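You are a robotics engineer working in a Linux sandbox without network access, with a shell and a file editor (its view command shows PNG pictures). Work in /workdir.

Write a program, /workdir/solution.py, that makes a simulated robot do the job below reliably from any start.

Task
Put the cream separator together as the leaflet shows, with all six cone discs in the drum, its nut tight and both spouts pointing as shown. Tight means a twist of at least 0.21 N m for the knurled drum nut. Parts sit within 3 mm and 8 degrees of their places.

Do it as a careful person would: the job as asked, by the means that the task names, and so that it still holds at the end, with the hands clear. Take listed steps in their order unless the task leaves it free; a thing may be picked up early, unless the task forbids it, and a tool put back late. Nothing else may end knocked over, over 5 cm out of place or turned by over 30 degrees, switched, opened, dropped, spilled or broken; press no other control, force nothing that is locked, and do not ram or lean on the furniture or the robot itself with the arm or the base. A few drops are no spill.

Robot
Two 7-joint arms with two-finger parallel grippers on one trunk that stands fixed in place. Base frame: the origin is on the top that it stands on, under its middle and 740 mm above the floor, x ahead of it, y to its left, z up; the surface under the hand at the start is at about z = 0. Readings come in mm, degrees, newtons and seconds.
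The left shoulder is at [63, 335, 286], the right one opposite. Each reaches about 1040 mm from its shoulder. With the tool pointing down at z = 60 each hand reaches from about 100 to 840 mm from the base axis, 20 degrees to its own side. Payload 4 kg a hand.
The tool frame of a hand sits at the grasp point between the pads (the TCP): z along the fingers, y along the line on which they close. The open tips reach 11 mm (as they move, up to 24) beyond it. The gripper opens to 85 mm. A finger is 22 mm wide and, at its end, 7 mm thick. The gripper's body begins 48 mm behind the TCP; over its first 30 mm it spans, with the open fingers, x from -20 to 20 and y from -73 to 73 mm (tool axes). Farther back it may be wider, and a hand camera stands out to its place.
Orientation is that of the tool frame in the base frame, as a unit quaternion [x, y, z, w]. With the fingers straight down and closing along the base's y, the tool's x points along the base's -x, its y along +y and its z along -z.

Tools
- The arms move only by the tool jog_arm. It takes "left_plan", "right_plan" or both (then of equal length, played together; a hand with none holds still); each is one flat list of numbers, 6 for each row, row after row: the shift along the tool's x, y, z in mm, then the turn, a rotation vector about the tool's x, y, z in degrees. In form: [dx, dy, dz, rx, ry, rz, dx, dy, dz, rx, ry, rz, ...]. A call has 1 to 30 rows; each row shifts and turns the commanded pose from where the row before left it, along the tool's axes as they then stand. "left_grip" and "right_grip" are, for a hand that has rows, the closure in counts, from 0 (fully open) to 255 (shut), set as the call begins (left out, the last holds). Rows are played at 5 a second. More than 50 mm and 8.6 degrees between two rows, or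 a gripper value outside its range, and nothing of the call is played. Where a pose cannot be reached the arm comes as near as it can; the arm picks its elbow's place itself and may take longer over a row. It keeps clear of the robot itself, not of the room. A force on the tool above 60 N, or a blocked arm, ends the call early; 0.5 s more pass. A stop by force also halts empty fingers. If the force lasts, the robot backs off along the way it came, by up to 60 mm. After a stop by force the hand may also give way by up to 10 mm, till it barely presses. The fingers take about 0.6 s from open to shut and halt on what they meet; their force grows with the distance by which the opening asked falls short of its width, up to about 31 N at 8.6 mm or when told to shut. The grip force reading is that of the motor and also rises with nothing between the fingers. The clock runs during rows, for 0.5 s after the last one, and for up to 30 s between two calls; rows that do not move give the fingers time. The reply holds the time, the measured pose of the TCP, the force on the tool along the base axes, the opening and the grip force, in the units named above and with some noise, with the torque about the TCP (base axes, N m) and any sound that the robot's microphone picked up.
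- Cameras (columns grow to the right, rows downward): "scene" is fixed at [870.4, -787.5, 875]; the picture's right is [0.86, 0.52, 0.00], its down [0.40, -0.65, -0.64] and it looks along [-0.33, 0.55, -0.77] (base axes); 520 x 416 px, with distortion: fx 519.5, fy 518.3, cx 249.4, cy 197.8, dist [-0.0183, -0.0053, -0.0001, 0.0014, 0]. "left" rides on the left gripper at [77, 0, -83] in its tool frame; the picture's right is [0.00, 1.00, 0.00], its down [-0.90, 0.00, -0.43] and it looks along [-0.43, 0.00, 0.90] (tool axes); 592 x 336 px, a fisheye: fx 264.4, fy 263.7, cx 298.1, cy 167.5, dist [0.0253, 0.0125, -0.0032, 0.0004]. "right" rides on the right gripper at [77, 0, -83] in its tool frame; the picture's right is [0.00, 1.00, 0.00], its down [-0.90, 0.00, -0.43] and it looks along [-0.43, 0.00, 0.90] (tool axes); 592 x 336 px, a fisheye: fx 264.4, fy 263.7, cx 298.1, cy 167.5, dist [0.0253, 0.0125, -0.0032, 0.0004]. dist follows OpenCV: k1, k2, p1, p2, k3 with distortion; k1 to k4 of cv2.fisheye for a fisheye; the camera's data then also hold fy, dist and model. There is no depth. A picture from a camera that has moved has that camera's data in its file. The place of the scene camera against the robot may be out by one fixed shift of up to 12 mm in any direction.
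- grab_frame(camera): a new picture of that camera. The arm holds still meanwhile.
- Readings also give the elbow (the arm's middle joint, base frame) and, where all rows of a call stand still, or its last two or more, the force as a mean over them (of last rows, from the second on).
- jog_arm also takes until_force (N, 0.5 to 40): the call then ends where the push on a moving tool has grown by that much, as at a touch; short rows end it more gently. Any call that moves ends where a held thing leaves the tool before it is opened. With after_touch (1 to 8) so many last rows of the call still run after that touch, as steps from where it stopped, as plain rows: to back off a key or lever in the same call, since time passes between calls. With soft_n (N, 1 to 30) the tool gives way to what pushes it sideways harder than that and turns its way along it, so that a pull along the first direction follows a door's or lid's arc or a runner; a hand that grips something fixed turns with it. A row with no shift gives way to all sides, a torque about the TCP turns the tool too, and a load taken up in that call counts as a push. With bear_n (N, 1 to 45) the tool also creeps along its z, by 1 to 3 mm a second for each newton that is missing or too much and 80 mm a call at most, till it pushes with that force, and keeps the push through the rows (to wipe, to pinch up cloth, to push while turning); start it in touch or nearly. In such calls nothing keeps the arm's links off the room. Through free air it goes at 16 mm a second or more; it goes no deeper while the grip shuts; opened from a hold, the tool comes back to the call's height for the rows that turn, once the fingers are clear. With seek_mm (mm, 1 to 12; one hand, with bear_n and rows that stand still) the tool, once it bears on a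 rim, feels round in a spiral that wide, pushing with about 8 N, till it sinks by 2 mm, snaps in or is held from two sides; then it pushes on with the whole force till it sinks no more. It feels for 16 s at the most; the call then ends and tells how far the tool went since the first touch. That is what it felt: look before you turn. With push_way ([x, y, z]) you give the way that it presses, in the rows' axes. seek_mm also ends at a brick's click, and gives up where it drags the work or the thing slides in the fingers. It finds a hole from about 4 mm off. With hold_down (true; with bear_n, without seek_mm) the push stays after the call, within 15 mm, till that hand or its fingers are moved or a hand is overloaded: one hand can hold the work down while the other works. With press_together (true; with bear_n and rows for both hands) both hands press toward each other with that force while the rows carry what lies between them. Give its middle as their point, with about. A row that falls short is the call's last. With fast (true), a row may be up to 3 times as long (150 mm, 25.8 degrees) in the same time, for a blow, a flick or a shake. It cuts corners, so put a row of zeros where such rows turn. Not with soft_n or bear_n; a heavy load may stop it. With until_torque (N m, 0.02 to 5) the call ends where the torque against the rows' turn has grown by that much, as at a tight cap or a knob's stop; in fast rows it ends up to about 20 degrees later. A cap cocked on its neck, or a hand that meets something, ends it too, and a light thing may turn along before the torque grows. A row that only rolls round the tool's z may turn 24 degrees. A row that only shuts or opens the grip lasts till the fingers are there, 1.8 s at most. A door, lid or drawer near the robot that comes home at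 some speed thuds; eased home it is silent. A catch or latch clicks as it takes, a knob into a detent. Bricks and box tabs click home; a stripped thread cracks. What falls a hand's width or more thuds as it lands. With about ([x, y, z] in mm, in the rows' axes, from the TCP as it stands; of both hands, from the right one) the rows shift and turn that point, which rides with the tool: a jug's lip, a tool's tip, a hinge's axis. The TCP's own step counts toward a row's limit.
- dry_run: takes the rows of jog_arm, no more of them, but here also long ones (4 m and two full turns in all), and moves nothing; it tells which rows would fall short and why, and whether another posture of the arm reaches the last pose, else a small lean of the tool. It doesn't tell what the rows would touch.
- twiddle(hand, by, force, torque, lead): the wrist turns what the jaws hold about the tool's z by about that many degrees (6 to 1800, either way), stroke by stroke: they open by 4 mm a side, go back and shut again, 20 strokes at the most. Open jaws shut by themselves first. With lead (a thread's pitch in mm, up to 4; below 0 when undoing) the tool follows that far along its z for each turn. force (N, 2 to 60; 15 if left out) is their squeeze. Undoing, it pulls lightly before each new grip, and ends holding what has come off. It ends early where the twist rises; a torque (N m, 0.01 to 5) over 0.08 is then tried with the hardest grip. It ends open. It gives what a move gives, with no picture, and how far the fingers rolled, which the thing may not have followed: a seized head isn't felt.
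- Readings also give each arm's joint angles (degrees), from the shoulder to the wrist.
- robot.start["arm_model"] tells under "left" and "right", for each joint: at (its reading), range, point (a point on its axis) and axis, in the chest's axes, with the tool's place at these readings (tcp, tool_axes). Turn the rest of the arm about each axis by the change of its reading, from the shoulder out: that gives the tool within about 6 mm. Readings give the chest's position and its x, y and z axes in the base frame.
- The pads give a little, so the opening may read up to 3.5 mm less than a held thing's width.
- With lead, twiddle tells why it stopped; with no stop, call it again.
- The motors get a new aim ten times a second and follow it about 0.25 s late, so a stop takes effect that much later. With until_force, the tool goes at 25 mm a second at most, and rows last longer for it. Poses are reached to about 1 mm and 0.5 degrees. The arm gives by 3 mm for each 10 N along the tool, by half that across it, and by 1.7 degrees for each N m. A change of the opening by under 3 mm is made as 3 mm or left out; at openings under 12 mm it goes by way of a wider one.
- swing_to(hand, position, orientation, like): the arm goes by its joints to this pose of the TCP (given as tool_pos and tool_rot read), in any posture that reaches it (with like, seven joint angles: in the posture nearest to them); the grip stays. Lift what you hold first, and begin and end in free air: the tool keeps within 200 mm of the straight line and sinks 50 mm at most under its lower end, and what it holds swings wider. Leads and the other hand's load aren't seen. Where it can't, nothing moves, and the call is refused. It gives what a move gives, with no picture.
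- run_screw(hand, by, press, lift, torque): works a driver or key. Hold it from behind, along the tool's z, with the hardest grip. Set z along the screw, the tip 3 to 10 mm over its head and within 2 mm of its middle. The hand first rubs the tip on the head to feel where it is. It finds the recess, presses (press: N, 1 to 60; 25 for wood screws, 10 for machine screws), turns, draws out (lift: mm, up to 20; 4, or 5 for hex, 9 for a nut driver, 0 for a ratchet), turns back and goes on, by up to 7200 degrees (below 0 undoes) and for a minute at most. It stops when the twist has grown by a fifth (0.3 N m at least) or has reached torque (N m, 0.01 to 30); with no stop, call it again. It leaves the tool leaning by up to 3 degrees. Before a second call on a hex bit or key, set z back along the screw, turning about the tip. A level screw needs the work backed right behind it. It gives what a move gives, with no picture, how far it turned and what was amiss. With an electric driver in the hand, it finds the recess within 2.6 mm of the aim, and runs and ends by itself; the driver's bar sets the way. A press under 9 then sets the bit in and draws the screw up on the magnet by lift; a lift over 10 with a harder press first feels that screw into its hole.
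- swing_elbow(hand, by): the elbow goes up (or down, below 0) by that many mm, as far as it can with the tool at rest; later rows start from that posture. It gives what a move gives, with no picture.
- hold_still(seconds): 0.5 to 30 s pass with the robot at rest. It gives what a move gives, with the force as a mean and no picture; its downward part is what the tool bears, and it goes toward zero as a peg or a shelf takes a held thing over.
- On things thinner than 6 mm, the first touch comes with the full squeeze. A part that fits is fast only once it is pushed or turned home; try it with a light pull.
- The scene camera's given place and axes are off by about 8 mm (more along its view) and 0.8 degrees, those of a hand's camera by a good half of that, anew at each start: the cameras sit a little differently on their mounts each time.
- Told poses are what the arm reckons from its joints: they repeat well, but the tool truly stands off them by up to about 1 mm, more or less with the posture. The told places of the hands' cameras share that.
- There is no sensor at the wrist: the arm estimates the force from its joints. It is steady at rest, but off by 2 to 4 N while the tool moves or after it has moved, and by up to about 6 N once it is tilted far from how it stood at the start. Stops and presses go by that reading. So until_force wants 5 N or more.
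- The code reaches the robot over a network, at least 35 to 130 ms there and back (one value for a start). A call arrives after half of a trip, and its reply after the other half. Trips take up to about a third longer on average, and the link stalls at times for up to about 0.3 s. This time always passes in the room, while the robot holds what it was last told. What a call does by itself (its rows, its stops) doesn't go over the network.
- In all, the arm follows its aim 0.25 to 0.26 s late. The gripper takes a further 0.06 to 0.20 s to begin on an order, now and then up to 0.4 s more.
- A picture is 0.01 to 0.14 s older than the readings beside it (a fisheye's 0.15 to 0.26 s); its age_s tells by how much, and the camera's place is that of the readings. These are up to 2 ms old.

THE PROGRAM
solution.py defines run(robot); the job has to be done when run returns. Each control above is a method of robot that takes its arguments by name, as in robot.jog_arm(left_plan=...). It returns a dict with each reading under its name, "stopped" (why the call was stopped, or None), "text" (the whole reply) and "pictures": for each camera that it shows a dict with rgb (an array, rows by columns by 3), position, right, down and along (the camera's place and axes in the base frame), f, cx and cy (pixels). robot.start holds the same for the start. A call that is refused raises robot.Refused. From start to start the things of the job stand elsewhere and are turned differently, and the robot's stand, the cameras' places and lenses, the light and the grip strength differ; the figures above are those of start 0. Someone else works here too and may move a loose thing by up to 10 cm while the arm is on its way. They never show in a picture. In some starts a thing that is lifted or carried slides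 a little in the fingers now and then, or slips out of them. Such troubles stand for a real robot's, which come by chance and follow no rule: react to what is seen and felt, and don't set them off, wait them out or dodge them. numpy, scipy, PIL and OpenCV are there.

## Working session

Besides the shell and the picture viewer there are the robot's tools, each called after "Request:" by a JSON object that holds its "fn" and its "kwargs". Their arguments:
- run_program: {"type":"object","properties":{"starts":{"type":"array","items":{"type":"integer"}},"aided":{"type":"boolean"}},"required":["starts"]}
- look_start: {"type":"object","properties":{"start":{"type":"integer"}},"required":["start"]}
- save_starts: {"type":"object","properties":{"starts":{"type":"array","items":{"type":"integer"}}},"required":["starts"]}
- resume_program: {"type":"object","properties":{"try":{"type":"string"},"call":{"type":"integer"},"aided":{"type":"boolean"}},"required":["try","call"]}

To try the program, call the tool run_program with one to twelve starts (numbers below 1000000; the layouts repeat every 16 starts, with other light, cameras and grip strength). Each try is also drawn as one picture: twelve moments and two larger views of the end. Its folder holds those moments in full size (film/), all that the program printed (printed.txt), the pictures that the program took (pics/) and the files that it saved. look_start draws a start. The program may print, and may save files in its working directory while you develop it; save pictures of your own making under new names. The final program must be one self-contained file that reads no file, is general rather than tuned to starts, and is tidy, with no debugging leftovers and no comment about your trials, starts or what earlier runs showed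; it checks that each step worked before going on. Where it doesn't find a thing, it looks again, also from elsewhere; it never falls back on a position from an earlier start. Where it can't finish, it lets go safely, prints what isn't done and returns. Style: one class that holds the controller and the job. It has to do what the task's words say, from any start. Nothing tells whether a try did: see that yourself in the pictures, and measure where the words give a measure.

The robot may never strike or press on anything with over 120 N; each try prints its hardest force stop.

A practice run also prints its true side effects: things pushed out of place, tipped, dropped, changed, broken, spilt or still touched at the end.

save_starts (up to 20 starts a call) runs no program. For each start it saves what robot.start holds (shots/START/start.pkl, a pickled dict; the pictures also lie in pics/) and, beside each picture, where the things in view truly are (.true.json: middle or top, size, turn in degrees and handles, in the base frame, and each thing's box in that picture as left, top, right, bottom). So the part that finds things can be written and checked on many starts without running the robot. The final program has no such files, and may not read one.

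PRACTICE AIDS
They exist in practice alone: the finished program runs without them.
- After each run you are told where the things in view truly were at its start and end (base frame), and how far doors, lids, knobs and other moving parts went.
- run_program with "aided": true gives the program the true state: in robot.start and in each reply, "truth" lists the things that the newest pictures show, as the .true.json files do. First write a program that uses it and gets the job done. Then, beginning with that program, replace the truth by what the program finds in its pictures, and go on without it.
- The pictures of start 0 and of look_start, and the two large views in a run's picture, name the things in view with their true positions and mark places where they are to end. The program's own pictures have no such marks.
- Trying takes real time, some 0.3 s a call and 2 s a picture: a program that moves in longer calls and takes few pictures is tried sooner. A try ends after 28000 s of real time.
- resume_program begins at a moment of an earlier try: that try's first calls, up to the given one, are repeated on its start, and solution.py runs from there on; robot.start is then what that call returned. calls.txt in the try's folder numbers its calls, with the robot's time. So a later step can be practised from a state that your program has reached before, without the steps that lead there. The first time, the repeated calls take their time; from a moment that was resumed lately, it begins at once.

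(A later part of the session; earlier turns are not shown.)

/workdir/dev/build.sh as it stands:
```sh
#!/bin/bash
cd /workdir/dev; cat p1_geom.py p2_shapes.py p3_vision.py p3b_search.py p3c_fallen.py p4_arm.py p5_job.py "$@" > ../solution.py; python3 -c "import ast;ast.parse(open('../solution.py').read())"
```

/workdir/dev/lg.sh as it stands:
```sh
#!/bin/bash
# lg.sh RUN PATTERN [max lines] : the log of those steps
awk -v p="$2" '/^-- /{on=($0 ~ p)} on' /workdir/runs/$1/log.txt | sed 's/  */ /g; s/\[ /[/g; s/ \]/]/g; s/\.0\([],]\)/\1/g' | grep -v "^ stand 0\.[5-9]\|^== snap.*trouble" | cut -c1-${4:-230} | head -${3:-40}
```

```bash
cd /workdir/dev; sed -n 471,886p p5_job.py
```

```text
        self.stand = fit[0]
        return fit[1]

    def sight_load(self, view, swivel):
        """Measures how the part sits between the fingers, and tells how well it shows."""
        kind, others = self.load.kind, self.bodies(without=BOARDS)
        pads = view.tool @ shift(0, 0, tip_reach(self.load.grip.width) - 5)
        shape, before = SHAPES[kind], view.tool @ self.load.held
        spread = (2, 1, 1, min(swivel, 1), swivel, min(swivel, 1))
        pose, score = refine([view], shape, before, spread, others, (4, 2, 2), pads)
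        if score < 0.45:
            guess = nudged([view], shape, before, others, grid((14, 1), (0, 1), (14, 1)) @ pads[:3, :3].T,
                           np.outer(np.linspace(-8, 8, 13) * swivel, pads[:3, 1]))
            slid = refine([view], shape, guess, spread, others, (3, 2, 2), pads)
            if slid[1] > score + 0.04:
                pose, score = slid
        if score < 0.28:
            raise RuntimeError(f'the {kind} does not show between the fingers')
        if 'spout' in kind:
            turned, shown = aimed([view], kind, pose, others)
            pose = turned if shown > SURE else pose
        self.load.held = inverse(view.tool) @ pose
        return score

    def sight_seated(self, step, height=0):
        """Measures a part that was let go at its seat; where it doesn't show, looks from elsewhere."""
        shape, spread = SHAPES[step.kind], (1, 1, 2, 2, 2, 4)
        for turned in (None, -50, 50):
            if turned is None and norm((self.tool() - self.stand)[:2, 3]) < 150:
                view = self.look()
            else:
                yaw = outward(self.hand, self.stand[:3, 3]) + (turned or 0)
                view = self.view_from(self.hand, shift(self.stand[:3, 3]) @ pointing_down(yaw))
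            self.sight_machine(view, [(shape, raised(self.stand @ step.seat, height))])
            seat, others = raised(self.stand @ step.seat, height), self.machine()
            pose, score = refine([view], shape, seat, spread, others, (4, 3, 2), seat)
            if score < 0.48:
                guess = nudged([view], shape, raised(seat, 3), others, grid((3, 1), (3, 1), (10, 1)),
                               grid((8, 2), (8, 2), (0, 1)))
                pose, score = best_of((pose, score), refine([view], shape, guess, spread, others, (3, 2, 2), guess))
            if 'spout' in step.kind and score > 0.4:
                pose, score = aimed([view], step.kind, pose, others)
            if score > 0.4:
                return pose
        self.lose(self.stand, self.released)
        raise RuntimeError(f'the {step.kind} does not show in its place')

    # ------------------------------------------------------------------ picking up

    def way_in(self, step):
        return self.stand[:3, :3] @ step.way

    def seat_for(self, step, held, yaw, before=0):
        """The tool's pose that puts a part held like this on its seat, or so far before it."""
        tool = self.stand @ step.seat @ inverse(held)
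        if step.round:
            tool = turn(Z * (yaw - bearing(tool[:3, 0])), self.stand[:3, 3]) @ tool
        return shift(-self.way_in(step) * before) @ tool

    def yaw_at_stand(self, hand, step, grip, held, heights):
        """The wrist's yaw that suits a part held like this best at the stand, and its merit."""
        middle, points, options = outward(hand, self.stand[:3, 3]), hand_points(grip.width), []
        if not grip.to_seat:
            return NO_WAY, middle
        top = max(apply(pose, skin_of(shape))[:, 2].max() for shape, pose in self.machine()[-2:])
        over = max(step.entry, (top - step.seat[2, 3]) * -step.way[2]) + 22
        for turned in range(-135, 136, 15) if step.round else [0]:
            poses = [self.seat_for(step, held, middle + turned, before) for before in (0, over)]
            spare = min(min(slack(hand, pose), headroom(heights, pose, points), 10) for pose in poses)
            options.append((spare - abs(turned) / 60 if spare >= 0 else NO_WAY, middle + turned))
        return max(options)

    def plan(self, step, thing):
        """The hand, the grasp and the fingers' opening that suit a part best."""
        posts = [(SHAPES[other.kind], other.pose) for other in self.things if other.kind in POSTS
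                 and norm((other.pose - thing.pose)[:2, 3]) > 8]
        around = self.bodies(thing, POSTS) + posts
        maps = [height_map(around, margin) for margin in (2, 6, 12)]
        beside_stand = height_map(around[len(self.machine()):], 6)
        skin, best, at_stand = apply(thing.pose, skin_of(SHAPES[thing.kind])), None, {}
        options = [*grasps(step), *(rescue_grasps(step.kind, thing.pose) if thing.fallen else ())]
        for hand, play, (grip, grasp, way, awkward) in itertools.product(HANDS, (18, 9), options):
            tool, up, wide = thing.pose @ grasp, thing.pose[:3, :3] @ way, min(grip.width + play, 85.3)
            if up[2] < 0.2 or tool[2, 2] > -0.2 or slack(hand, tool) < 0:
                continue
            points = np.vstack([hand_points(wide), hand_points(grip.width)])
            above = shift(up * max((skin @ up).max() + 22 - (apply(tool, points) @ up).min(), 32)) @ tool
            ease = min(min(slack(hand, pose), headroom(maps[0], np.eye(4), arm_points(hand, pose)) / 2)
                       for pose in (tool, above))
            room = sum(min(headroom(heights, tool, points) + grip.press, headroom(heights, above, points)) > 0.5
                       for heights in maps)
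            if ease < 0 or not room:
                continue
            held = inverse(grasp)
            key = (hand, grip.to_seat, *(held[:, 2:] if step.round else held).round(2).ravel())
            if key not in at_stand:
                at_stand[key] = self.yaw_at_stand(hand, step, grip, held, beside_stand)[0]
            yaw, steep = bearing(tool[:3, 0]), max(angle_between(tool[:3, 2], -Z) - 40, 0)
            repeats = sum(old.hand == hand and abs(wrap(old.yaw - yaw)) < 25 for old in self.tried)
            merit = (at_stand[key] + min(ease, 10) + 8 * room + play / 2 - 0.7 * awkward - 3 * repeats - steep / 4
                     - abs(wrap(yaw - outward(hand, tool[:3, 3]))) / 40 + 0.5 * (hand == self.hand))
            if merit > (best.merit if best else -np.inf):
                best = SimpleNamespace(merit=merit, hand=hand, grip=grip, grasp=grasp, wide=wide, yaw=yaw,
                                       direct=at_stand[key] > NO_WAY, back=inverse(tool) @ above)
        return best

    def approach(self, step):
        """Brings a hand before the part and measures it; gives the part and the plan for it."""
        thing = self.known(step.kind)
        for _ in range(3):
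            plan = self.plan(step, thing)
            if plan is None:
                self.mislay(thing)
                break
            self.tried.append(plan)
            self.use(plan.hand)
            self.travel(thing.pose @ plan.grasp @ plan.back, plan.wide)
            if self.locate(thing) < 5:
                return thing, plan
        raise RuntimeError(f'no hand can take the {step.kind} as it lies')

    def pick(self, step):
        thing, plan = self.approach(step)
        tool, by_rescue = thing.pose @ plan.grasp, plan.grip not in step.grips
        above, way = tool @ plan.back, unit(tool[:3, :3] @ plan.back[:3, 3])
        self.move(above, step=20)
        if self.push(tool, -way, 10) > 4:
            self.move(above, step=20)
            raise RuntimeError(f'the fingers met something over the {step.kind}')
        self.settle(tool)
        if step.kind == 'sealing ring':
            self.pinch_lightly(55.6)
        else:
            self.set_fingers(0)
        if not self.holds(plan.grip):
            self.set_fingers(plan.wide)
            self.move(above, step=20)
            raise RuntimeError(f'the fingers did not close on the {step.kind}')
        self.forget(thing)
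        self.load = SimpleNamespace(kind=step.kind, grip=plan.grip, source=thing, corrections=0,
                                    held=inverse(self.tool()) @ thing.pose, back=plan.back)
        if step.kind == 'sealing ring':
            self.lift_ring(step)
        lifted = shift(32 * (way if thing.fallen and not by_rescue else Z)) @ self.tool()
        if not self.move(lifted, step=16) or not self.holds(plan.grip):
            raise RuntimeError(f'the {step.kind} did not come up')
        if by_rescue:
            self.sight_load(self.look(), 4)

    def pinch_lightly(self, opening):
        """Closes on soft rubber again and again, till the motor only just feels it."""
        for _ in range(14):
            forces = []
            for _ in range(3):
                self.set_fingers(opening)
                forces.append(self.state[f'{self.hand}_finger_force'])
            if 0.25 < np.mean(forces) < 0.8:
                return
            opening += 0.33 * np.sign(np.mean(forces) - 0.5)
            self.set_fingers(opening + 5)

    def lift_ring(self, step):
        """Lifts the ring a little; if it has slid down the pads, it is put back for a new grip."""
        low, shape = self.tool(), SHAPES[step.kind]
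        self.move(raised(low, 16))
        view, others = self.look(), self.bodies(without=BOARDS)
        wanted = view.tool @ self.load.held
        guess = nudged([view], shape, raised(wanted, -8), others, grid((3, 1), (3, 1), (9, 1)))
        pose, score = refine([view], shape, guess, (2, 2, 2, 2, 2, 0.1), others, (3, 2, 2))
        sunk = (wanted - pose)[2, 3]
        if score > 0.35 and sunk < 3.5 and tilt_of(inverse(wanted) @ pose) < 8:
            return
        self.move(raised(low, np.clip(sunk + 4, 0, 16)), step=8, rest=1)
        self.things.insert(0, self.load.source)
        self.let_go()
        self.move(raised(low, 35))
        raise RuntimeError('the sealing ring slid in the fingers')

    # ------------------------------------------------------------------ putting on

    def line_up(self, step, aside):
        """Brings the load just before its guide; gives the tool's pose with the load seated.

        aside: an offset across the way in, along the camera's view and square to it.
        """
        beside_stand = height_map(self.bodies()[len(self.machine()):], 4)
        merit, yaw = self.yaw_at_stand(self.hand, step, self.load.grip, self.load.held, beside_stand)
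        if merit == NO_WAY:
            self.set_down(step)
            raise RuntimeError(f'the {step.kind} needs another grip')

        def ready(before=step.entry + 7):
            tool = self.seat_for(step, self.load.held, yaw, before)
            square = unit(np.cross(self.way_in(step), (tool @ MOUNT)[:3, 2]))
            return shift(aside[0] * np.cross(square, self.way_in(step)) + aside[1] * square) @ tool

        if np.abs(ready() - self.tool()).max() > 6:
            self.travel(shift(-self.way_in(step) * 8) @ ready())
        for _ in range(4):
            before, view = ready(), self.look()
            self.sight_load(view, self.load.grip.swivel)
            self.sight_machine(view, [(SHAPES[step.kind], view.tool @ self.load.held)])
            self.settle(ready())
            if gap([KNUCKLE], before, ready()) < 2.5:
                break
        return ready(0)

    def put_on(self, step):
        """Lines the load up and slides it home, again if it catches; then lets go of it."""
        way = self.way_in(step)
        for aside in SECOND_AIMS * (2 if step.kind == 'tap' else 1):
            seated = self.line_up(step, aside)
            goal = shift(-way * (step.drop or -1.5)) @ seated
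            short = self.push(goal, way, 5 if step.kind == 'crank' else 7)
            if not self.holds(self.load.grip):
                raise RuntimeError(f'the {step.kind} left the fingers')
            if step.kind == 'drum bottom' and 7 < short < 14:
                short = self.find_socket(goal)
            if short < step.proud + 5:
                self.released = SimpleNamespace(load=self.load, hand=self.hand, tool=self.tool())
                self.let_go()
                self.move(self.drawn_back(step, self.tool()), step=25, rest=1)
                return
            self.move(shift(-way * (step.entry + 7)) @ seated, step=10, rest=1)
        raise RuntimeError(f'the {step.kind} does not go home')

    def drawn_back(self, step, tool):
        """The tool's pose with the open fingers clear of a part that they have put on."""
        return tool @ shift(0, 0, -45) if step.kind == 'crank' else raised(tool, 45)

    def find_socket(self, goal):
        """Turns the drum bottom on the spindle till its square socket drops over it."""
        axis, start = self.stand[:3, 3], self.tool()
        sense = max((1, -1), key=lambda s: slack(self.hand, turn(Z * s * 90, axis) @ start))
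        for _ in range(10):
            tool = self.tool()
            self.bear_down(5, rows_along([turn(Z * sense * 2 * k, axis) @ tool for k in range(6)]))
            if (self.tool() - goal)[2, 3] < 8:
                break
        return self.push(raised(self.tool(), (goal - self.tool())[2, 3]), -Z, 7)

    def tighten(self, step):
        """Takes the nut squarely, runs it down in long strokes and tightens it to the torque."""
        grip, square, *_ = next(grasps(step))
        wide, advance = grip.width + 12, NUT_PITCH * NUT_STROKE / 360

        def hold(hand, height, turned=NUT_STROKE / 2):
            return self.seat_for(step, inverse(square), outward(hand, self.stand[:3, 3]) + turned, height + 2)

        self.use(max(HANDS, key=lambda hand: min(slack(hand, hold(hand, 45)), 5) + (hand == self.hand)))
        self.travel(hold(self.hand, 45), wide)
        proud = min((self.sight_seated(step, step.proud) - step.seat)[2, 3], step.proud)
        self.move(hold(self.hand, 45), hold(self.hand, proud), step=15, rest=1, opening=wide)
        for height in np.arange(proud, 0.3, -advance):
            self.settle(hold(self.hand, height))
            self.set_fingers(0)
            turning = self.bear_down(4, rolls(NUT_STROKE), until_torque=0.5)
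            self.set_fingers(wide)
            if not turning:
                break
            self.play(rolls(-NUT_STROKE))
        stops = 0
        for _ in range(5):
            self.settle(hold(self.hand, 0, 40))
            self.state = self.robot.twiddle(hand=self.hand, by=360, lead=NUT_PITCH, torque=NUT_TORQUE)
            stops += 'rose to the torque' in (self.state['stopped'] or '')
            if stops == 2:
                self.move(raised(self.tool(), 45), rest=1)
                return
        raise RuntimeError('the drum nut does not come tight')

    def correct(self, step, pose):
        """Presses down or rights a part that lies askew, or takes it off again by the same grip."""
        load, tool, way = self.released.load, self.released.tool, self.way_in(step)
        point, opening = Z * load.grip.tips, min(load.grip.width + 12, 85.3)
        tool = shift(apply(pose, point) - apply(tool @ load.held, point)) @ tool
        load.corrections += 1
        self.use(self.released.hand)
        if gap([KNUCKLE], self.tool(), self.drawn_back(step, tool)) > 30:
            self.travel(self.drawn_back(step, tool))
        self.move(self.drawn_back(step, tool), opening=load.grip.width - 8 if step.drop else opening)
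        self.push(tool, tool[:3, 2], 7)
        if not step.drop:
            self.set_fingers(0)
        if step.kind == 'tap':
            self.push(shift(apply(self.stand @ step.seat, point) - apply(pose, point)) @ tool, way, 7)
        if step.drop or step.kind == 'tap' or not self.holds(load.grip):
            self.set_fingers(opening)
            self.move(self.drawn_back(step, self.tool()), step=25, rest=1)
            return
        load.held = inverse(self.tool()) @ pose
        self.load, self.released = load, None
        self.move(shift(-way * (step.entry + 7)) @ self.tool(), step=10, rest=1)

    def clear_places(self, kind, rest, margin):
        """For each place on the bare table, the nearest to the stand first, a part's poses there."""
        skin, heights = apply(rest, skin_of(SHAPES[kind])[::5]), height_map(self.bodies(), margin)
        places = grid((200, 25), (525, 25), (0, 1)) + (500, -100, 0)
        for place in sorted(places, key=lambda p: norm(p - self.stand[:3, 3] + 60 * X)):
            poses = [shift(place) @ turn(Z * yaw) for yaw in range(0, 360, 20)]
            poses = [pose @ rest for pose in poses if not heights[cells_of(apply(pose, skin))].any()]
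            if poses:
                yield poses

    def place_for_load(self, step, for_good):
        """A pose for the load on a clear patch of the table, from which it can be put on if possible."""
        hand, held, heights = self.hand, self.load.held, height_map(self.bodies(), 8)
        points = hand_points(min(self.load.grip.width + 12, 85.3))

        def ease(pose):
            tool = pose @ inverse(held)
            twist = abs(wrap(bearing(tool[:3, 0]) - outward(hand, tool[:3, 3])))
            poses = tool, tool @ self.load.back
            room = min(*(headroom(heights, pose, points) + 1 for pose in poses),
                       headroom(heights, np.eye(4), arm_points(hand, tool)))
            return min(*(slack(hand, pose) for pose in (*poses, raised(tool, 60))), 100 * room, 10) - twist / 60

        for rest, meant in ways_to_leave(step.kind, held):
            margins = (30, 14) if meant else (45, 25)
            places = itertools.chain(*(itertools.islice(self.clear_places(step.kind, rest, margin), 120)
                                       for margin in margins))
            poses = (pose for pose in (max(poses, key=ease) for poses in places) if ease(pose) > 0)
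            for pose in itertools.islice(poses, 40):
                if for_good or not meant:
                    return pose
                plan = self.plan(step, SimpleNamespace(kind=step.kind, pose=pose, fallen=is_tipped(pose)))
                if plan and plan.direct:
                    return pose
        raise LookupError(f'there is no room to put the {step.kind} down')

    def set_down(self, step, for_good=False):
        pose, load = self.place_for_load(step, for_good), self.load
        self.travel(raised(pose @ inverse(load.held), 20))
        self.push(raised(pose @ inverse(load.held), -8), -Z, 6)
        self.let_go()
        self.remember(step.kind, pose)
        self.things.insert(0, self.things.pop())
        if is_tipped(pose) and not for_good:
            self.mislay(self.things[0])
        self.move(self.tool() @ load.back, step=20, rest=1)

    def let_go(self):
        self.set_fingers(min(self.load.grip.width + 12, 85.3))
        self.load = None

    # ------------------------------------------------------------------ the steps

    def fit(self, step):
        """Does one step of the leaflet, or what is left of it, and checks it."""
        if self.lost:
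            self.retrieve(step)
        if not self.released:
            if not self.load:
                self.pick(step)
            self.put_on(step)
        if step.proud:
            self.tighten(step)
        pose = self.sight_seated(step)
        if misfit(step, inverse(self.stand) @ pose) > step.leeway + self.released.load.corrections / 3:
            if not step.proud:
                self.correct(step, pose)
            raise RuntimeError(f'the {step.kind} was not quite in its place')
        self.released, self.tried = None, []
        self.fitted.append(step)

    def recover(self, attempt):
        """After a mishap: frees the fingers of a lost load; now and then, doubts how a part lies."""
        step, load, tool = LEAFLET[min(len(self.fitted), len(LEAFLET) - 1)], self.load, self.tool()
        thing = None if load or self.released or self.lost else self.known(step.kind)
        if load and not self.holds(load.grip):
            seated = self.seat_for(step, load.held, bearing(tool[:3, 0]))
            release = SimpleNamespace(load=load, hand=self.hand, tool=seated)
            self.lose(tool @ load.held, release if load.grip.to_seat and slack(self.hand, seated) > 0 else None)
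            self.let_go()
            self.move(within_reach(self.hand, self.drawn_back(step, tool), 12), step=25, rest=1)
        elif thing and self.tried and attempt % (2 if thing.fallen else 4) == 0:
            self.mislay(thing)
        self.use(self.hand)

    def persist(self, action, tries):
        """Does something, and begins it anew after each mishap."""
        for attempt in range(tries):
            try:
                if attempt:
                    self.recover(attempt)
                return action()
            except (RuntimeError, self.robot.Refused) as trouble:
                print(f'Trying again: {trouble}.')
        raise LookupError('this step failed too often')

    def withdraw(self):
        """Puts down what is still held, and takes both hands away from the machine."""
        if self.load:
            self.set_down(LEAFLET[len(self.fitted)], for_good=True)
        self.park()

    def assemble(self):
        for step in LEAFLET[len(self.fitted):]:
            self.persist(functools.partial(self.fit, step), 20 if step.kind == 'sealing ring' else 14)

    def run(self):
        try:
            self.persist(self.survey, 3)
            self.assemble()
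        except LookupError as trouble:
            print(f'Giving up: {trouble}.')
        try:
            self.persist(self.withdraw, 3)
        except LookupError as trouble:
            print(f'The hands are not clear: {trouble}.')
        undone = [step.kind for step in LEAFLET[len(self.fitted):]]
        print(f'Not fitted: {", ".join(undone)}.' if undone else 'The separator is put together.')


def run(robot):
    Assembler(robot).run()
```

```bash
cd /workdir/dev; ./build.sh x_debug.py e21.py
```

```text
(no output)
```

Request:
{"fn": "run_program", "kwargs": {"starts": [80,81,82,83], "aided": true}}

```text
start 80: the program ran to its end; ended at 423 s after 133 calls; force stops 0; side effects: cs skim on the floor; picture: runs/041_start80/film.png
truly, at the start (base frame, mm): separator stand middle [526.0, -179.0, 62.0], turned 91.0 degrees; crank middle [452.0, 44.0, 21.0], turned 87.0 degrees; drum bottom middle [411.0, -549.0, 42.0], turned 146.0 degrees; sealing ring middle [500.0, -405.0, 24.0], turned 91.0 degrees; cone disc middle [661.0, -488.0, 29.0], turned 91.0 degrees; cone disc middle [660.0, -403.0, 29.0], turned 91.0 degrees; cone disc middle [659.0, -318.0, 29.0], turned 91.0 degrees; cone disc middle [581.0, -489.0, 29.0], turned 91.0 degrees; cone disc middle [580.0, -404.0, 29.0], turned 91.0 degrees; cone disc middle [579.0, -319.0, 29.0], turned 91.0 degrees; drum hood middle [676.0, -172.0, 25.0], turned 36.0 degrees; skim milk spout middle [662.0, 62.0, 44.0], turned 37.0 degrees; cream spout middle [558.0, 73.0, 31.0], turned 137.0 degrees; float chamber middle [665.0, 268.0, 31.0], turned 156.0 degrees; float middle [494.0, -491.0, 24.0], turned 74.0 degrees; milk tank middle [460.0, 302.0, 51.0], turned -130.0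 degrees
truly, at the end (base frame, mm): separator stand middle [526.0, -179.0, 62.0], turned 91.0 degrees; crank middle [452.0, 44.0, 21.0], turned 87.0 degrees; drum bottom middle [411.0, -549.0, 42.0], turned 146.0 degrees; sealing ring middle [500.0, -405.0, 24.0], turned 91.0 degrees; cone disc middle [661.0, -488.0, 29.0], turned 91.0 degrees; cone disc middle [660.0, -403.0, 29.0], turned 91.0 degrees; cone disc middle [659.0, -318.0, 29.0], turned 91.0 degrees; cone disc middle [581.0, -489.0, 29.0], turned 91.0 degrees; cone disc middle [580.0, -404.0, 29.0], turned 91.0 degrees; cone disc middle [579.0, -319.0, 29.0], turned 91.0 degrees; drum hood middle [676.0, -172.0, 25.0], turned 36.0 degrees; skim milk spout middle [1637.0, 666.0, -706.0], turned 128.0 degrees; cream spout middle [558.0, 73.0, 31.0], turned 137.0 degrees; float chamber middle [665.0, 268.0, 31.0], turned 156.0 degrees; float middle [494.0, -491.0, 24.0], turned 74.0 degrees; milk tank middle [460.0, 302.0, 51.0], turned -130.0 degrees
0 fitted; finished ; t 422.6 ['fingers did not close on the skim milk spout.', 'fingers did not close on the skim milk spout.', 'part was dropped on purpose.', 'skim milk spout is nowhere to be seen.']

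start 81: the program ran to its end; ended at 1246 s after 444 calls; force stops 0; side effects: none; picture: runs/041_start81/film.png
truly, at the start (base frame, mm): separator stand middle [550.0, -74.0, 62.0], turned 89.0 degrees; crank middle [422.0, 150.0, 21.0], turned 90.0 degrees; drum bottom middle [558.0, -480.0, 42.0], turned -127.0 degrees; sealing ring middle [523.0, -315.0, 24.0], turned 90.0 degrees; cone disc middle [683.0, -401.0, 29.0], turned 90.0 degrees; cone disc middle [683.0, -316.0, 29.0], turned 90.0 degrees; cone disc middle [684.0, -231.0, 29.0], turned 90.0 degrees; cone disc middle [603.0, -400.0, 29.0], turned 90.0 degrees; cone disc middle [603.0, -315.0, 29.0], turned 90.0 degrees; cone disc middle [604.0, -230.0, 29.0], turned 90.0 degrees; drum hood middle [696.0, -22.0, 25.0], turned 45.0 degrees; skim milk spout middle [631.0, 178.0, 44.0], turned 40.0 degrees; cream spout middle [526.0, 184.0, 31.0], turned 140.0 degrees; float chamber middle [601.0, 351.0, 31.0], turned -105.0 degrees; float middle [415.0, -364.0, 24.0], turned -144.0 degrees; milk tank middle [367.0, 368.0, 50.0], turned 2.0 degrees
truly, at the end (base frame, mm): separator stand middle [551.0, -74.0, 62.0], turned 89.0 degrees; crank middle [422.0, 150.0, 21.0], turned 90.0 degrees; drum bottom middle [558.0, -480.0, 42.0], turned -127.0 degrees; sealing ring middle [523.0, -315.0, 24.0], turned 90.0 degrees; cone disc middle [683.0, -401.0, 29.0], turned 90.0 degrees; cone disc middle [683.0, -316.0, 29.0], turned 90.0 degrees; cone disc middle [684.0, -231.0, 29.0], turned 90.0 degrees; cone disc middle [603.0, -400.0, 29.0], turned 90.0 degrees; cone disc middle [603.0, -315.0, 29.0], turned 90.0 degrees; cone disc middle [604.0, -230.0, 29.0], turned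 90.0 degrees; drum hood middle [696.0, -22.0, 25.0], turned 45.0 degrees; skim milk spout middle [570.0, -98.0, 134.0], turned 89.0 degrees; cream spout middle [569.0, -71.0, 183.0], turned 90.0 degrees; float chamber middle [550.0, -84.0, 219.0], turned -160.0 degrees; milk tank middle [549.0, -83.0, 277.0], turned -71.0 degrees; tap rod middle [548.0, -84.0, 293.0], turned 101.0 degrees
6 fitted; finished ; t 1245.5 ['part was dropped on purpose.', 'skim milk spout needs another grip.', 'skim milk spout does not show between the fing', 'skim milk spout needs another grip.', 'part was dropped on purpose.', 'right arm was stopped on its way.', 'part was dropped on purpose.', 'part was dropped on purpose.', 'part was dropped on purpose.', 'part was dropped on purpose.']

start 82: the program ran to its end; ended at 729 s after 255 calls; force stops 0; side effects: none; picture: runs/041_start82/film.png
truly, at the start (base frame, mm): separator stand middle [520.0, -175.0, 62.0], turned 90.0 degrees; crank middle [421.0, 56.0, 21.0], turned 80.0 degrees; drum bottom middle [496.0, -570.0, 44.0], turned -130.0 degrees; sealing ring middle [505.0, -420.0, 24.0], turned 90.0 degrees; cone disc middle [665.0, -505.0, 29.0], turned 90.0 degrees; cone disc middle [665.0, -420.0, 29.0], turned 90.0 degrees; cone disc middle [665.0, -335.0, 29.0], turned 90.0 degrees; cone disc middle [585.0, -505.0, 29.0], turned 90.0 degrees; cone disc middle [585.0, -420.0, 29.0], turned 90.0 degrees; cone disc middle [585.0, -335.0, 29.0], turned 90.0 degrees; drum hood middle [422.0, -446.0, 35.0], turned 23.0 degrees; skim milk spout middle [632.0, 48.0, 44.0], turned 30.0 degrees; cream spout middle [529.0, 72.0, 31.0], turned 130.0 degrees; float chamber middle [700.0, 283.0,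 27.0], turned 91.0 degrees; float middle [588.0, -604.0, 14.0], turned 74.0 degrees; milk tank middle [483.0, 271.0, 53.0], turned 172.0 degrees
truly, at the end (base frame, mm): separator stand middle [520.0, -175.0, 62.0], turned 90.0 degrees; crank middle [533.0, -53.0, 17.0], turned -100.0 degrees; drum bottom middle [496.0, -570.0, 44.0], turned -130.0 degrees; sealing ring middle [505.0, -420.0, 24.0], turned 90.0 degrees; cone disc middle [665.0, -505.0, 29.0], turned 90.0 degrees; cone disc middle [665.0, -420.0, 29.0], turned 90.0 degrees; cone disc middle [665.0, -335.0, 29.0], turned 90.0 degrees; cone disc middle [585.0, -505.0, 29.0], turned 90.0 degrees; cone disc middle [585.0, -420.0, 29.0], turned 90.0 degrees; cone disc middle [585.0, -335.0, 29.0], turned 90.0 degrees; drum hood middle [422.0, -446.0, 35.0], turned 23.0 degrees; skim milk spout middle [632.0, 48.0, 44.0], turned 30.0 degrees; cream spout middle [529.0, 72.0, 31.0], turned 130.0 degrees; float chamber middle [700.0, 283.0, 27.0], turned 91.0 degrees; float middle [588.0, -604.0, 14.0], turned 74.0 degrees; milk tank middle [483.0, 271.0, 53.0], turned 172.0 degrees
0 fitted; finished ; t 728.6 ['part was dropped on purpose.', 'and can take the crank as it lies.', 'and can take the crank as it lies.', 'and can take the crank as it lies.', 'and can take the crank as it lies.', 'and can take the crank as it lies.', 'and can take the crank as it lies.', 'and can take the crank as it lies.', 'and can take the crank as it lies.', 'and can take the crank as it lies.', 'and can take the crank as it lies.', 'and can take the crank as it lies.', 'and can take the crank as it lies.', 'and can take the crank as it lies.', ' step failed too often.']

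start 83: the program ran to its end; ended at 747 s after 227 calls; force stops 0; side effects: cs cream is still touched; picture: runs/041_start83/film.png
truly, at the start (base frame, mm): separator stand middle [510.0, -180.0, 62.0], turned 89.0 degrees; crank middle [442.0, 52.0, 21.0], turned 101.0 degrees; drum bottom middle [668.0, -244.0, 42.0], turned -31.0 degrees; sealing ring middle [520.0, -403.0, 24.0], turned 88.0 degrees; cone disc middle [677.0, -494.0, 29.0], turned 88.0 degrees; cone disc middle [680.0, -409.0, 29.0], turned 88.0 degrees; cone disc middle [683.0, -324.0, 29.0], turned 88.0 degrees; cone disc middle [597.0, -491.0, 29.0], turned 88.0 degrees; cone disc middle [600.0, -406.0, 29.0], turned 88.0 degrees; cone disc middle [603.0, -321.0, 29.0], turned 88.0 degrees; drum hood middle [523.0, -318.0, 35.0], turned 88.0 degrees; skim milk spout middle [643.0, 117.0, 44.0], turned 51.0 degrees; cream spout middle [538.0, 104.0, 31.0], turned 151.0 degrees; float chamber middle [607.0, 360.0, 27.0], turned 111.0 degrees; float middle [523.0, -599.0, 14.0], turned 124.0 degrees; milk tank middle [430.0, 218.0, 53.0], turned 101.0 degrees
truly, at the end (base frame, mm): separator stand middle [510.0, -180.0, 62.0], turned 89.0 degrees; crank middle [442.0, 52.0, 21.0], turned 101.0 degrees; drum bottom middle [668.0, -244.0, 42.0], turned -31.0 degrees; sealing ring middle [520.0, -403.0, 24.0], turned 88.0 degrees; cone disc middle [677.0, -494.0, 29.0], turned 88.0 degrees; cone disc middle [680.0, -409.0, 29.0], turned 88.0 degrees; cone disc middle [683.0, -324.0, 29.0], turned 88.0 degrees; cone disc middle [597.0, -491.0, 29.0], turned 88.0 degrees; cone disc middle [600.0, -406.0, 29.0], turned 88.0 degrees; cone disc middle [603.0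, -321.0, 29.0], turned 88.0 degrees; drum hood middle [523.0, -319.0, 35.0], turned 89.0 degrees; skim milk spout middle [530.0, -204.0, 134.0], turned 88.0 degrees; cream spout middle [416.0, -251.0, 183.0], turned 29.0 degrees; float chamber middle [607.0, 360.0, 27.0], turned 111.0 degrees; float middle [523.0, -599.0, 14.0], turned 124.0 degrees; milk tank middle [430.0, 218.0, 53.0], turned 101.0 degrees
1 fitted; finished ; t 747.2 ['part was dropped on purpose.', 'part was dropped on purpose.', 'cream spout needs another grip.', 'cream spout needs another grip.', 'cream spout needs another grip.', 'right arm was stopped on its way.', 'right arm was stopped on its way.', 'right arm was stopped on its way.', 'right arm was stopped on its way.', 'right arm was stopped on its way.', 'right arm was stopped on its way.', 'right arm was stopped on its way.', 'right arm was stopped on its way.', 'right arm was stopped on its way.', 'right arm was stopped on its way.', ' step failed too often.', 'right arm was stopped on its way.', 'right arm was stopped on its way.', 'right arm was stopped on its way.']
```

```bash
cd /workdir/dev; sed 's/  */ /g; s/\[ /[/g; s/ \]/]/g' ../runs/041_start80/log.txt | cut -c1-220 | grep -v "^ fit" | head -60
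```

```text
 unfold r pos [411.3, -411.1, 323.4] open 85.2 0.1 q [51, 23, 91, 97, -23, 83, -136] elb -35 n 0
 unfolded r pos [469.9, -449.8, 300.4] open 85.2 0.1 q [0, 17, 23, 88, -7, 75, 23] elb -3 n 1
 unfold l pos [459.7, 6.7, 369.8] open 85.2 0.0 q [32, 29, -12, 56, 5, 94, 137] elb -1 n 1
 unfolded l pos [469.7, 450.0, 300.1] open 85.2 0.0 q [-32, 18, -22, 86, 7, 76, 9] elb -4 n 2
 cal right 0.69 [6.75 -4.77 -5.1] [-0.44 0.13 -0.01] [526. -189.4 -0.1] z[0. 0.] yaw 91.2 ['T[526.0, -179.0, 62.0] y91.0 t0 z[0.0, 124.0]']
 cal left 0.49 [-3.35 -4.51 -4.38] [-0.33 0.22 0.12] [526.2 -189.6 0.] z[0. 0.] yaw 91.2 ['T[526.0, -179.0, 62.0] y91.0 t0 z[0.0, 124.0]']
== snap 29 t=61.8 cpu=57 survey
-- 0 skim milk spout
 plan left merit -56.5 wide 27 grip 8.9/50 lean 0 [672.6 122.5 84.4] z[-0. -0.] yaw -17.3
 moved 0.5 loc p0031_l_skim_milk_spout ['T[662.0, 62.0, 44.0] y37.0 t0 z[10.0, 78.0]']
 push short -0.5 off [0.5 0.7 -0.5] F [0.0, 0.3, 0.9] n 33
Trying again: the fingers did not close on the skim milk spout.
 trouble l pos [672.6, 121.6, 123.9] open 27.3 0.2 q [5, 60, -38, 50, 33, 77, -17] elb -28 n 37
 ['T[664.0, 64.0, 44.0] y38.0 t0 z[10.0, 78.0]']
== snap 37 t=102.5 cpu=58 trouble
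 unfold l pos [470.1, 450.2, 300.3] open 27.3 0.0 q [-48, 23, -47, 86, 17, 77, 0] elb -16 n 38
 unfolded l pos [470.3, 450.1, 300.6] open 27.3 0.0 q [-33, 18, -23, 86, 7, 75, 9] elb -5 n 39
-- 0 skim milk spout
 plan left merit -57.0 wide 27 grip 8.9/50 lean 0 [632.3 58.2 84.3] z[-0. 0.] yaw -47.4
 moved 4.0 loc p0041_l_skim_milk_spout ['T[664.0, 64.0, 44.0] y38.0 t0 z[10.0, 78.0]']
 push short -0.5 off [0.1 -0.1 -0.5] F [-1.0, 1.2, 0.9] n 43
Trying again: the fingers did not close on the skim milk spout.
 trouble l pos [633.1, 62.1, 123.5] open 26.7 0.1 q [13, 56, -29, 55, 24, 72, 9] elb -17 n 46
 ['T[663.0, 64.0, 44.0] y38.0 t0 z[10.0, 78.0]']
== snap 46 t=117.4 cpu=59 trouble
-- 0 skim milk spout
 plan left merit -57.3 wide 27 grip 8.9/50 lean 0 [653.7 126.4 84.3] z[-0. 0.] yaw 13.0
 moved 1.6 loc p0048_l_skim_milk_spout ['T[663.0, 64.0, 44.0] y38.0 t0 z[10.0, 78.0]']
 push short 0.2 off [0.3 -0.7 0.2] F [-0.2, 1.6, 0.9] n 50
 picked l pos [652.9, 125.1, 117.0] open 8.7 21.5 q [12, 53, -16, 58, 14, 68, -40] elb -6 n 53
 SET DOWN
 plan right merit 51.3 wide 85 grip 79.4/62.5 lean 0 [325. -100. 75.4] z[0. 0.] yaw 110.0
 place [325. -100. 0.] z[0. 0.] yaw -160.0 tilt 0 tool [358.3 -77.6 76.7] z[0.2 -0.6] yaw -54.8
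 DROP carry skim milk spout [622. 63. 74.]
Trying again: the part was dropped on purpose.
 trouble l pos [619.7, 103.0, 150.2] open 23.2 0.0 q [13, 48, -18, 63, 14, 69, -36] elb -7 n 55
 ['T[856.0, -15.0, -103.0] y61.0 t74 z[-182.0, -24.0]']
== snap 55 t=129.9 cpu=60 trouble
 ![56] heard: thud, thud
-- 0 skim milk spout
 HUNT [622. 63. 74.]
 unfold l pos [470.0, 449.8, 301.1] open 85.2 0.0 q [-32, 18, -22, 86, 7, 76, 9] elb -4 n 60
 unfolded l pos [470.8, 450.0, 299.8] open 85.2 0.1 q [-32, 18, -22, 86, 7, 75, 9] elb -4 n 61
 anyhow e18 0.22 [537. -65. 62.] tilt 68
 anyhow e18 0.24 [732. 36. 53.] tilt 110
 anyhow e18 0.22 [709. -37. 50.] tilt 92
 anyhow e18 0.20 [719. 17. 61.] tilt 122
 anyhow e18 0.21 [524. 6. 55.] tilt 88
 anyhow e18 0.25 [482. 9. 77.] tilt 88
 anyhow e36 0.26 [530. -189. 138.] tilt 174
 anyhow e18 0.31 [369. 434. 44.] tilt 83
 anyhow e18 0.30 [264. 418. 45.] tilt 146
 anyhow e18 0.26 [711. 418. 49.] tilt 83
 anyhow e18 0.27 [247. 418. 56.] tilt 33
 anyhow e18 0.31 [395. 433. 53.] tilt 83
 anyhow e18 0.30 [330. 434. 44.] tilt 83
 anyhow e10 0.20 [379. 428. 37.] tilt 91
 anyhow e10 0.19 [401. 428. 40.] tilt 92
 anyhow e18 0.39 [526. -708. 48.] tilt 86
 anyhow e18 0.49 [406. -346. 62.] tilt 115
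```

```bash
cd /workdir/dev; ./lg.sh 041_start83 cream 70 260
```

```text
-- 1 cream spout
 plan right merit 53.4 wide 27 grip 8.9/29 lean 0 [564.7 49.8 63.7] z[-0. -0.] yaw 40.1
 fit cream spout 0.72 [540.4 81. 10.] z[0. 0.] yaw 100.6
 moved 1.9 loc p0076_r_cream_spout ['T[538, 104, 31] y151.0 t0 z[10, 52]']
 push short 0.2 off [0.1 -0.5 0.2] F [0.6, -1.1, 2.3] n 78
 picked r pos [565.6, 50.7, 96.1] open 9.1 22.2 q [38, 54, 2, 58, -2, 66, 5] elb 1 n 80
 ![82] heard: thud
 DROP carry cream spout [510. -192. 209.]
Trying again: the part was dropped on purpose.
 trouble r pos [495, -228.5, 262.7] open 23.2 0.1 q [26, 21, 18, 89, -7, 71, -27] elb -2 n 82
 ['T[507, -316, 68] y-96.0 t133 z[0, 136]']
-- 1 cream spout
 HUNT [510. -192. 209.]
 anyhow e18 0.70 [496. -303. 52.] tilt 133
 anyhow e10 0.74 [496. -304. 51.] tilt 133
 found [480. -299.6 66.7] z[40.5 -10.9] yaw -52.3 tilt 133 ['T[507, -316, 68] y-96.0 t133 z[0, 136]']
 plan right merit -174.4 wide 23 grip 5/3.5 lean 130 [470.3 -339.4 87.5] z[-3.3 -1.2] yaw -13.4
 moved 0.4 loc p0098_r_cream_spout ['T[507, -316, 68] y-96.0 t133 z[0, 136]']
 push short 0.4 off [0.6 -0.5 0.4] F [0.8, -0.7, 1.1] n 100
 held 0.34 d [0.3 0.6 -7.2] [-0.1 0.2 -0.1] open 4.0 p0104_r_cream_spout ['T[508, -317, 102] y-98.0 t134 z[40, 164]'] [480.9 -300.1 105.6]
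 picked r pos [470.6, -339, 119.1] open 4.0 18.9 q [9, 29, 14, 106, -7, 47, -4] elb -3 n 104
 SET DOWN
 place [325. -125. 37.8] z[-0.2 49.6] yaw -40.9 tilt 60 tool [365.6 -136.9 40.3] z[-0.1 53.8] yaw 89.9
 ![106] the right upper arm leant on something, up to 35 N | stopped in row 6 (right hand): touch
 push short 8.9 off [1.2 -2.3 8.9] F [1.3, -1.2, -0.1] n 106
 ![107] the right upper arm leant on something, up to 30 N
 ![108] the right upper arm leant on something, up to 30 N
Trying again: the cream spout needs another grip.
 trouble r pos [365.4, -224.8, 72.3] open 16.7 0.1 q [-60, 72, -41, 120, -26, 41, 146] elb -75 n 108
 ['T[334, -204, 67] y36.0 t88 z[-18, 152]']
 unfold r pos [469.8, -450.3, 300] open 16.7 0.0 q [-22, 17, -7, 87, 2, 75, 14] elb -2 n 109
 unfolded r pos [470.1, -449.9, 299.7] open 16.7 0.1 q [-2, 17, 19, 88, -5, 75, 22] elb -2 n 110
-- 1 cream spout
 HUNT [325. -125. 38.]
 unfold l pos [468.8, 451.4, 300.2] open 85.1 0.1 q [-26, 17, -12, 87, 3, 75, 13] elb -2 n 113
 unfolded l pos [469.9, 449.9, 300.4] open 85.1 0.0 q [-33, 18, -23, 86, 7, 76, 9] elb -4 n 114
 anyhow e18 0.74 [355. -137. 21.] tilt 180
 unfold l pos [469.8, 450.6, 300.4] open 85.1 0.1 q [-41, 20, -35, 86, 12, 76, 4] elb -8 n 121
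 unfolded l pos [469.7, 450.3, 299.4] open 85.1 0.0 q [-34, 19, -25, 86, 8, 76, 8] elb -4 n 122
 anyhow e10 0.73 [355. -138. 20.] tilt 180
 found [354.7 -137.8 42.1] z[0. 0.] yaw 2.1 tilt 180 []
 plan right merit -156.1 wide 23 grip 5/3.5 lean 120 [312.6 -124.6 56.3] z[1.8 -49.6] yaw 92.1
 moved 1.9 loc p0129_r_cream_spout []
 push short -0.3 off [-0.5 -0.2 -0.2] F [-0.1, 0, 1.9] n 131
 held 0.55 d [1.6 -0.3 -1.8] [-3.6 0.2 -1.9] open 3.6 p0134_r_cream_spout ['T[378, -131, 53] y-45.0 t180 z[32, 75]'] [355. -135.4 73.7]
 picked r pos [312.7, -124.1, 88.3] open 3.6 18.6 q [58, 59, -7, 87, 28, 92, 11] elb -1 n 134
 SET DOWN
 place [325. -100. 32.5] z[17.3 -38.9] yaw -158.7 tilt 48 tool [355.6 -65.5 31.9] z[22.2 -49.8] yaw -65.6
 ![136] stopped in row 6 (right hand): touch
 push short 5.3 off [0.5 -1.1 5.3] F [1, -1.4, 2.3] n 136
Trying again: the cream spout needs another grip.
 trouble r pos [330.7, -10.6, 49.1] open 16.7 0.1 q [95, 82, 44, 65, 4, 93, -129] elb -50 n 138
 ['T[298, -85, 40] y-93.0 t46 z[-26, 106]']
 unfold r pos [470.9, -449.3, 300.1] open 16.7 0.1 q [-13, 17, 4, 87, -1, 75, 17] elb -1 n 139
 unfolded r pos [469.9, -449.8, 299.9] open 16.7 0.1 q [-1, 17, 20, 88, -6, 75, 22] elb -2 n 140
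-- 1 cream spout
 HUNT [325. -100. 32.]
 unfold l pos [470.7, 450.7, 299] open 85.1 0.0 q [-23, 17, -8, 87, 2, 75, 14] elb -2 n 143
 unfolded l pos [469.8, 449.5, 300] open 85.1 0.0 q [-31, 18, -21, 87, 6, 75, 9] elb -3 n 144
 anyhow e18 0.74 [360. -173. 21.] tilt 180
 unfold l pos [468.8, 450.6, 299.6] open 85.1 0.0 q [-40, 20, -34, 86, 11, 76, 5] elb -9 n 151
 unfolded l pos [470.2, 449.8, 299.9] open 85.1 0.1 q [-34, 19, -25, 86, 8, 76, 8] elb -5 n 152
 anyhow e10 0.73 [359. -174. 20.] tilt 180
 found [359.5 -173.7 41.9] z[-0. 0.] yaw 174.4 tilt 180 ['T[337, -173, 21] y124.0 t180 z[0, 42]']
 plan left merit -156.7 wide 23 grip 5/3.5 lean 120 [344.4 -132.2 56.1] z[-38.3 -31.5] yaw 39.4
 moved 2.0 loc p0158_l_cream_spout ['T[337, -173, 21] y124.0 t180 z[0, 42]']
 push short -1.8 off [-1.5 -0.3 -1.1] F [-2.6, 0.6, 0.5] n 160
 held 0.64 d [0.7 0.2 -1.9] [-3.2 -1. -1.2] open 3.6 p0164_l_cream_spout ['T[339, -173, 54] y129.0 t179 z[32, 76]'] [361.4 -171.2 74.3]
 picked l pos [343.9, -131.1, 88.6] open 3.6 19.0 q [9, 70, -42, 78, -20, 60, -60] elb -55 n 164
 SET DOWN
```

```bash
cd /workdir/dev; ./lg.sh 041_start83 cream 200 220 | sed -n 71,100p; echo ======; ./lg.sh 041_start82 crank 24 220; echo; sed -n 30,36p ../runs/041_start80/calls.txt | cut -c1-300
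```

```text
 place [350. -100. 55.5] z[-22.3 -36.3] yaw -68.6 tilt 48 tool [395.7 -105.4 54.7] z[-28.4 -46.7] yaw -119.9
 push short 1.6 off [1.1 0.3 1.6] F [-1.6, 2.9, 1.4] n 166
Trying again: the cream spout needs another grip.
 trouble l pos [428.1, -53, 66.7] open 16.7 0.1 q [-19, 105, -86, 82, 31, 57, 85] elb -257 n 168
 ['T[382, -97, 38] y-37.0 t73 z[-47, 122]']
 unfold l pos [470.1, 449.4, 301.6] open 16.7 0.2 q [-53, 26, -57, 86, 22, 79, -5] elb -25 n 169
 unfolded l pos [470.3, 449.4, 299.8] open 16.7 0.0 q [-33, 18, -23, 86, 7, 75, 9] elb -5 n 170
-- 1 cream spout
 HUNT [350. -100. 55.]
 unfold l pos [471.1, 450.5, 298] open 85.1 0.1 q [-32, 19, -22, 86, 7, 75, 9] elb -4 n 173
 unfolded l pos [469.6, 450, 300.4] open 85.1 0.1 q [-32, 18, -22, 86, 6, 76, 9] elb -4 n 174
 anyhow e18 0.73 [303. -135. 22.] tilt 180
 unfold l pos [469.8, 450.9, 299.4] open 85.1 0.0 q [-43, 20, -37, 86, 12, 76, 4] elb -10 n 181
 unfolded l pos [470.6, 450.3, 299.7] open 85.1 0.1 q [-33, 18, -23, 86, 7, 75, 9] elb -4 n 182
 anyhow e10 0.78 [303. -135. 19.] tilt 180
 found [302.5 -135.1 41.9] z[-0. 0.4] yaw -20.4 tilt 180 ['T[325, -142, 21] y-71.0 t180 z[0, 42]']
 plan right merit -156.9 wide 23 grip 5/3.5 lean 120 [261.1 -150.4 56.] z[31.6 -38.] yaw 129.1
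 moved 2.0 loc p0189_r_cream_spout ['T[325, -142, 21] y-71.0 t180 z[0, 42]']
 push short -0.2 off [0.5 -0.1 0.3] F [-0.7, -1.5, 3.1] n 191
 held 0.70 d [2.3 0.5 -5.2] [-0.2 -1.5 0.2] open 2.9 p0194_r_cream_spout ['T[323, -135, 53] y-64.0 t180 z[31, 74]'] [300.3 -131.2 73.5]
 picked r pos [262.3, -150.6, 87.5] open 2.9 17.7 q [70, 53, -20, 117, 49, 79, -3] elb -14 n 194
 SET DOWN
 place [325. -100. 63.5] z[41.9 -7.4] yaw -50.8 tilt 48 tool [316.1 -56.1 60.2] z[54.1 -9.5] yaw -9.9
 ![195] right hand out of reach, approached as far as the arm can: row 18 (row 18: the arm would meet the robot's body; short by 5.0 mm and 7.0 degrees)
Trying again: the right arm was stopped on its way.
 trouble r pos [301.3, -81.3, 82.3] open 2.9 18.1 q [75, 60, -25, 124, 74, 87, -144] elb -25 n 195
 ['T[347, -126, 115] y-38.0 t69 z[31, 199]']
-- 1 cream spout
 SET DOWN
 place [325. -100. 63.5] z[41.9 -7.4] yaw -50.8 tilt 48 tool [316.1 -56.1 60.2] z[54.1 -9.5] yaw -9.9
======
-- 0 crank
 plan left merit 52.3 wide 26 grip 7.9/21 lean 90 [422.6 42. 42.2] z[-26.5 4.7] yaw -10.0
 fit crank 0.91 [441.4 17.3 20.4] z[9.8 56.5] yaw 170.2
 moved 1.2 loc p0037_l_crank ['T[421, 56, 21] y80.0 t90 z[10, 32]']
 push short 0.8 off [1. 0.2 0.8] F [0.6, -1.5, 1.3] n 39
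 picked l pos [423.7, 41.2, 74.4] open 8.0 35.3 q [15, 59, -35, 70, 15, 81, -37] elb -30 n 42
 DROP carry crank [520. -89. 128.]
Trying again: the part was dropped on purpose.
 trouble l pos [498.4, -68.6, 106.3] open 22.5 0.1 q [76, 51, 14, 110, 99, 45, -161] elb -3 n 44
 ['T[533, -53, 17] y-100.0 t77 z[-2, 36]']
-- 0 crank
 HUNT [520. -89. 128.]
 unfold l pos [470.3, 450.8, 298.7] open 85.3 0.1 q [-24, 17, -10, 87, 2, 75, 13] elb -2 n 49
 unfolded l pos [470.5, 449.8, 299.7] open 85.3 0.1 q [-33, 18, -22, 87, 7, 75, 9] elb -5 n 50
 anyhow e18 0.76 [532. -46. 18.] tilt 91
 unfold l pos [470.2, 450.7, 298.8] open 85.3 0.1 q [-40, 20, -34, 86, 11, 76, 5] elb -8 n 57
 unfolded l pos [470.1, 450.4, 300.2] open 85.3 0.1 q [-33, 18, -23, 86, 7, 76, 9] elb -4 n 58
 anyhow e10 0.74 [532. -45. 17.] tilt 90
 found [565.9 -24.1 24.] z[-10.7 -56.3] yaw 169.2 tilt 90 ['T[533, -53, 17] y-100.0 t77 z[-2, 36]']
 NO PLAN
Trying again: no hand can take the crank as it lies.
 trouble l pos [533.1, -45.2, 148.1] open 85.3 0.1 q [34, 47, -8, 63, 6, 68, -93] elb -1 n 62
 ['T[533, -53, 17] y-100.0 t77 z[-2, 36]']
-- 0 crank

30 94.8 s jog_arm
31 94.8 s grab_frame
32 96.0 s jog_arm
33 98.5 s jog_arm
34 99.4 s jog_arm
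35 100.6 s jog_arm
36 101.5 s jog_arm
```

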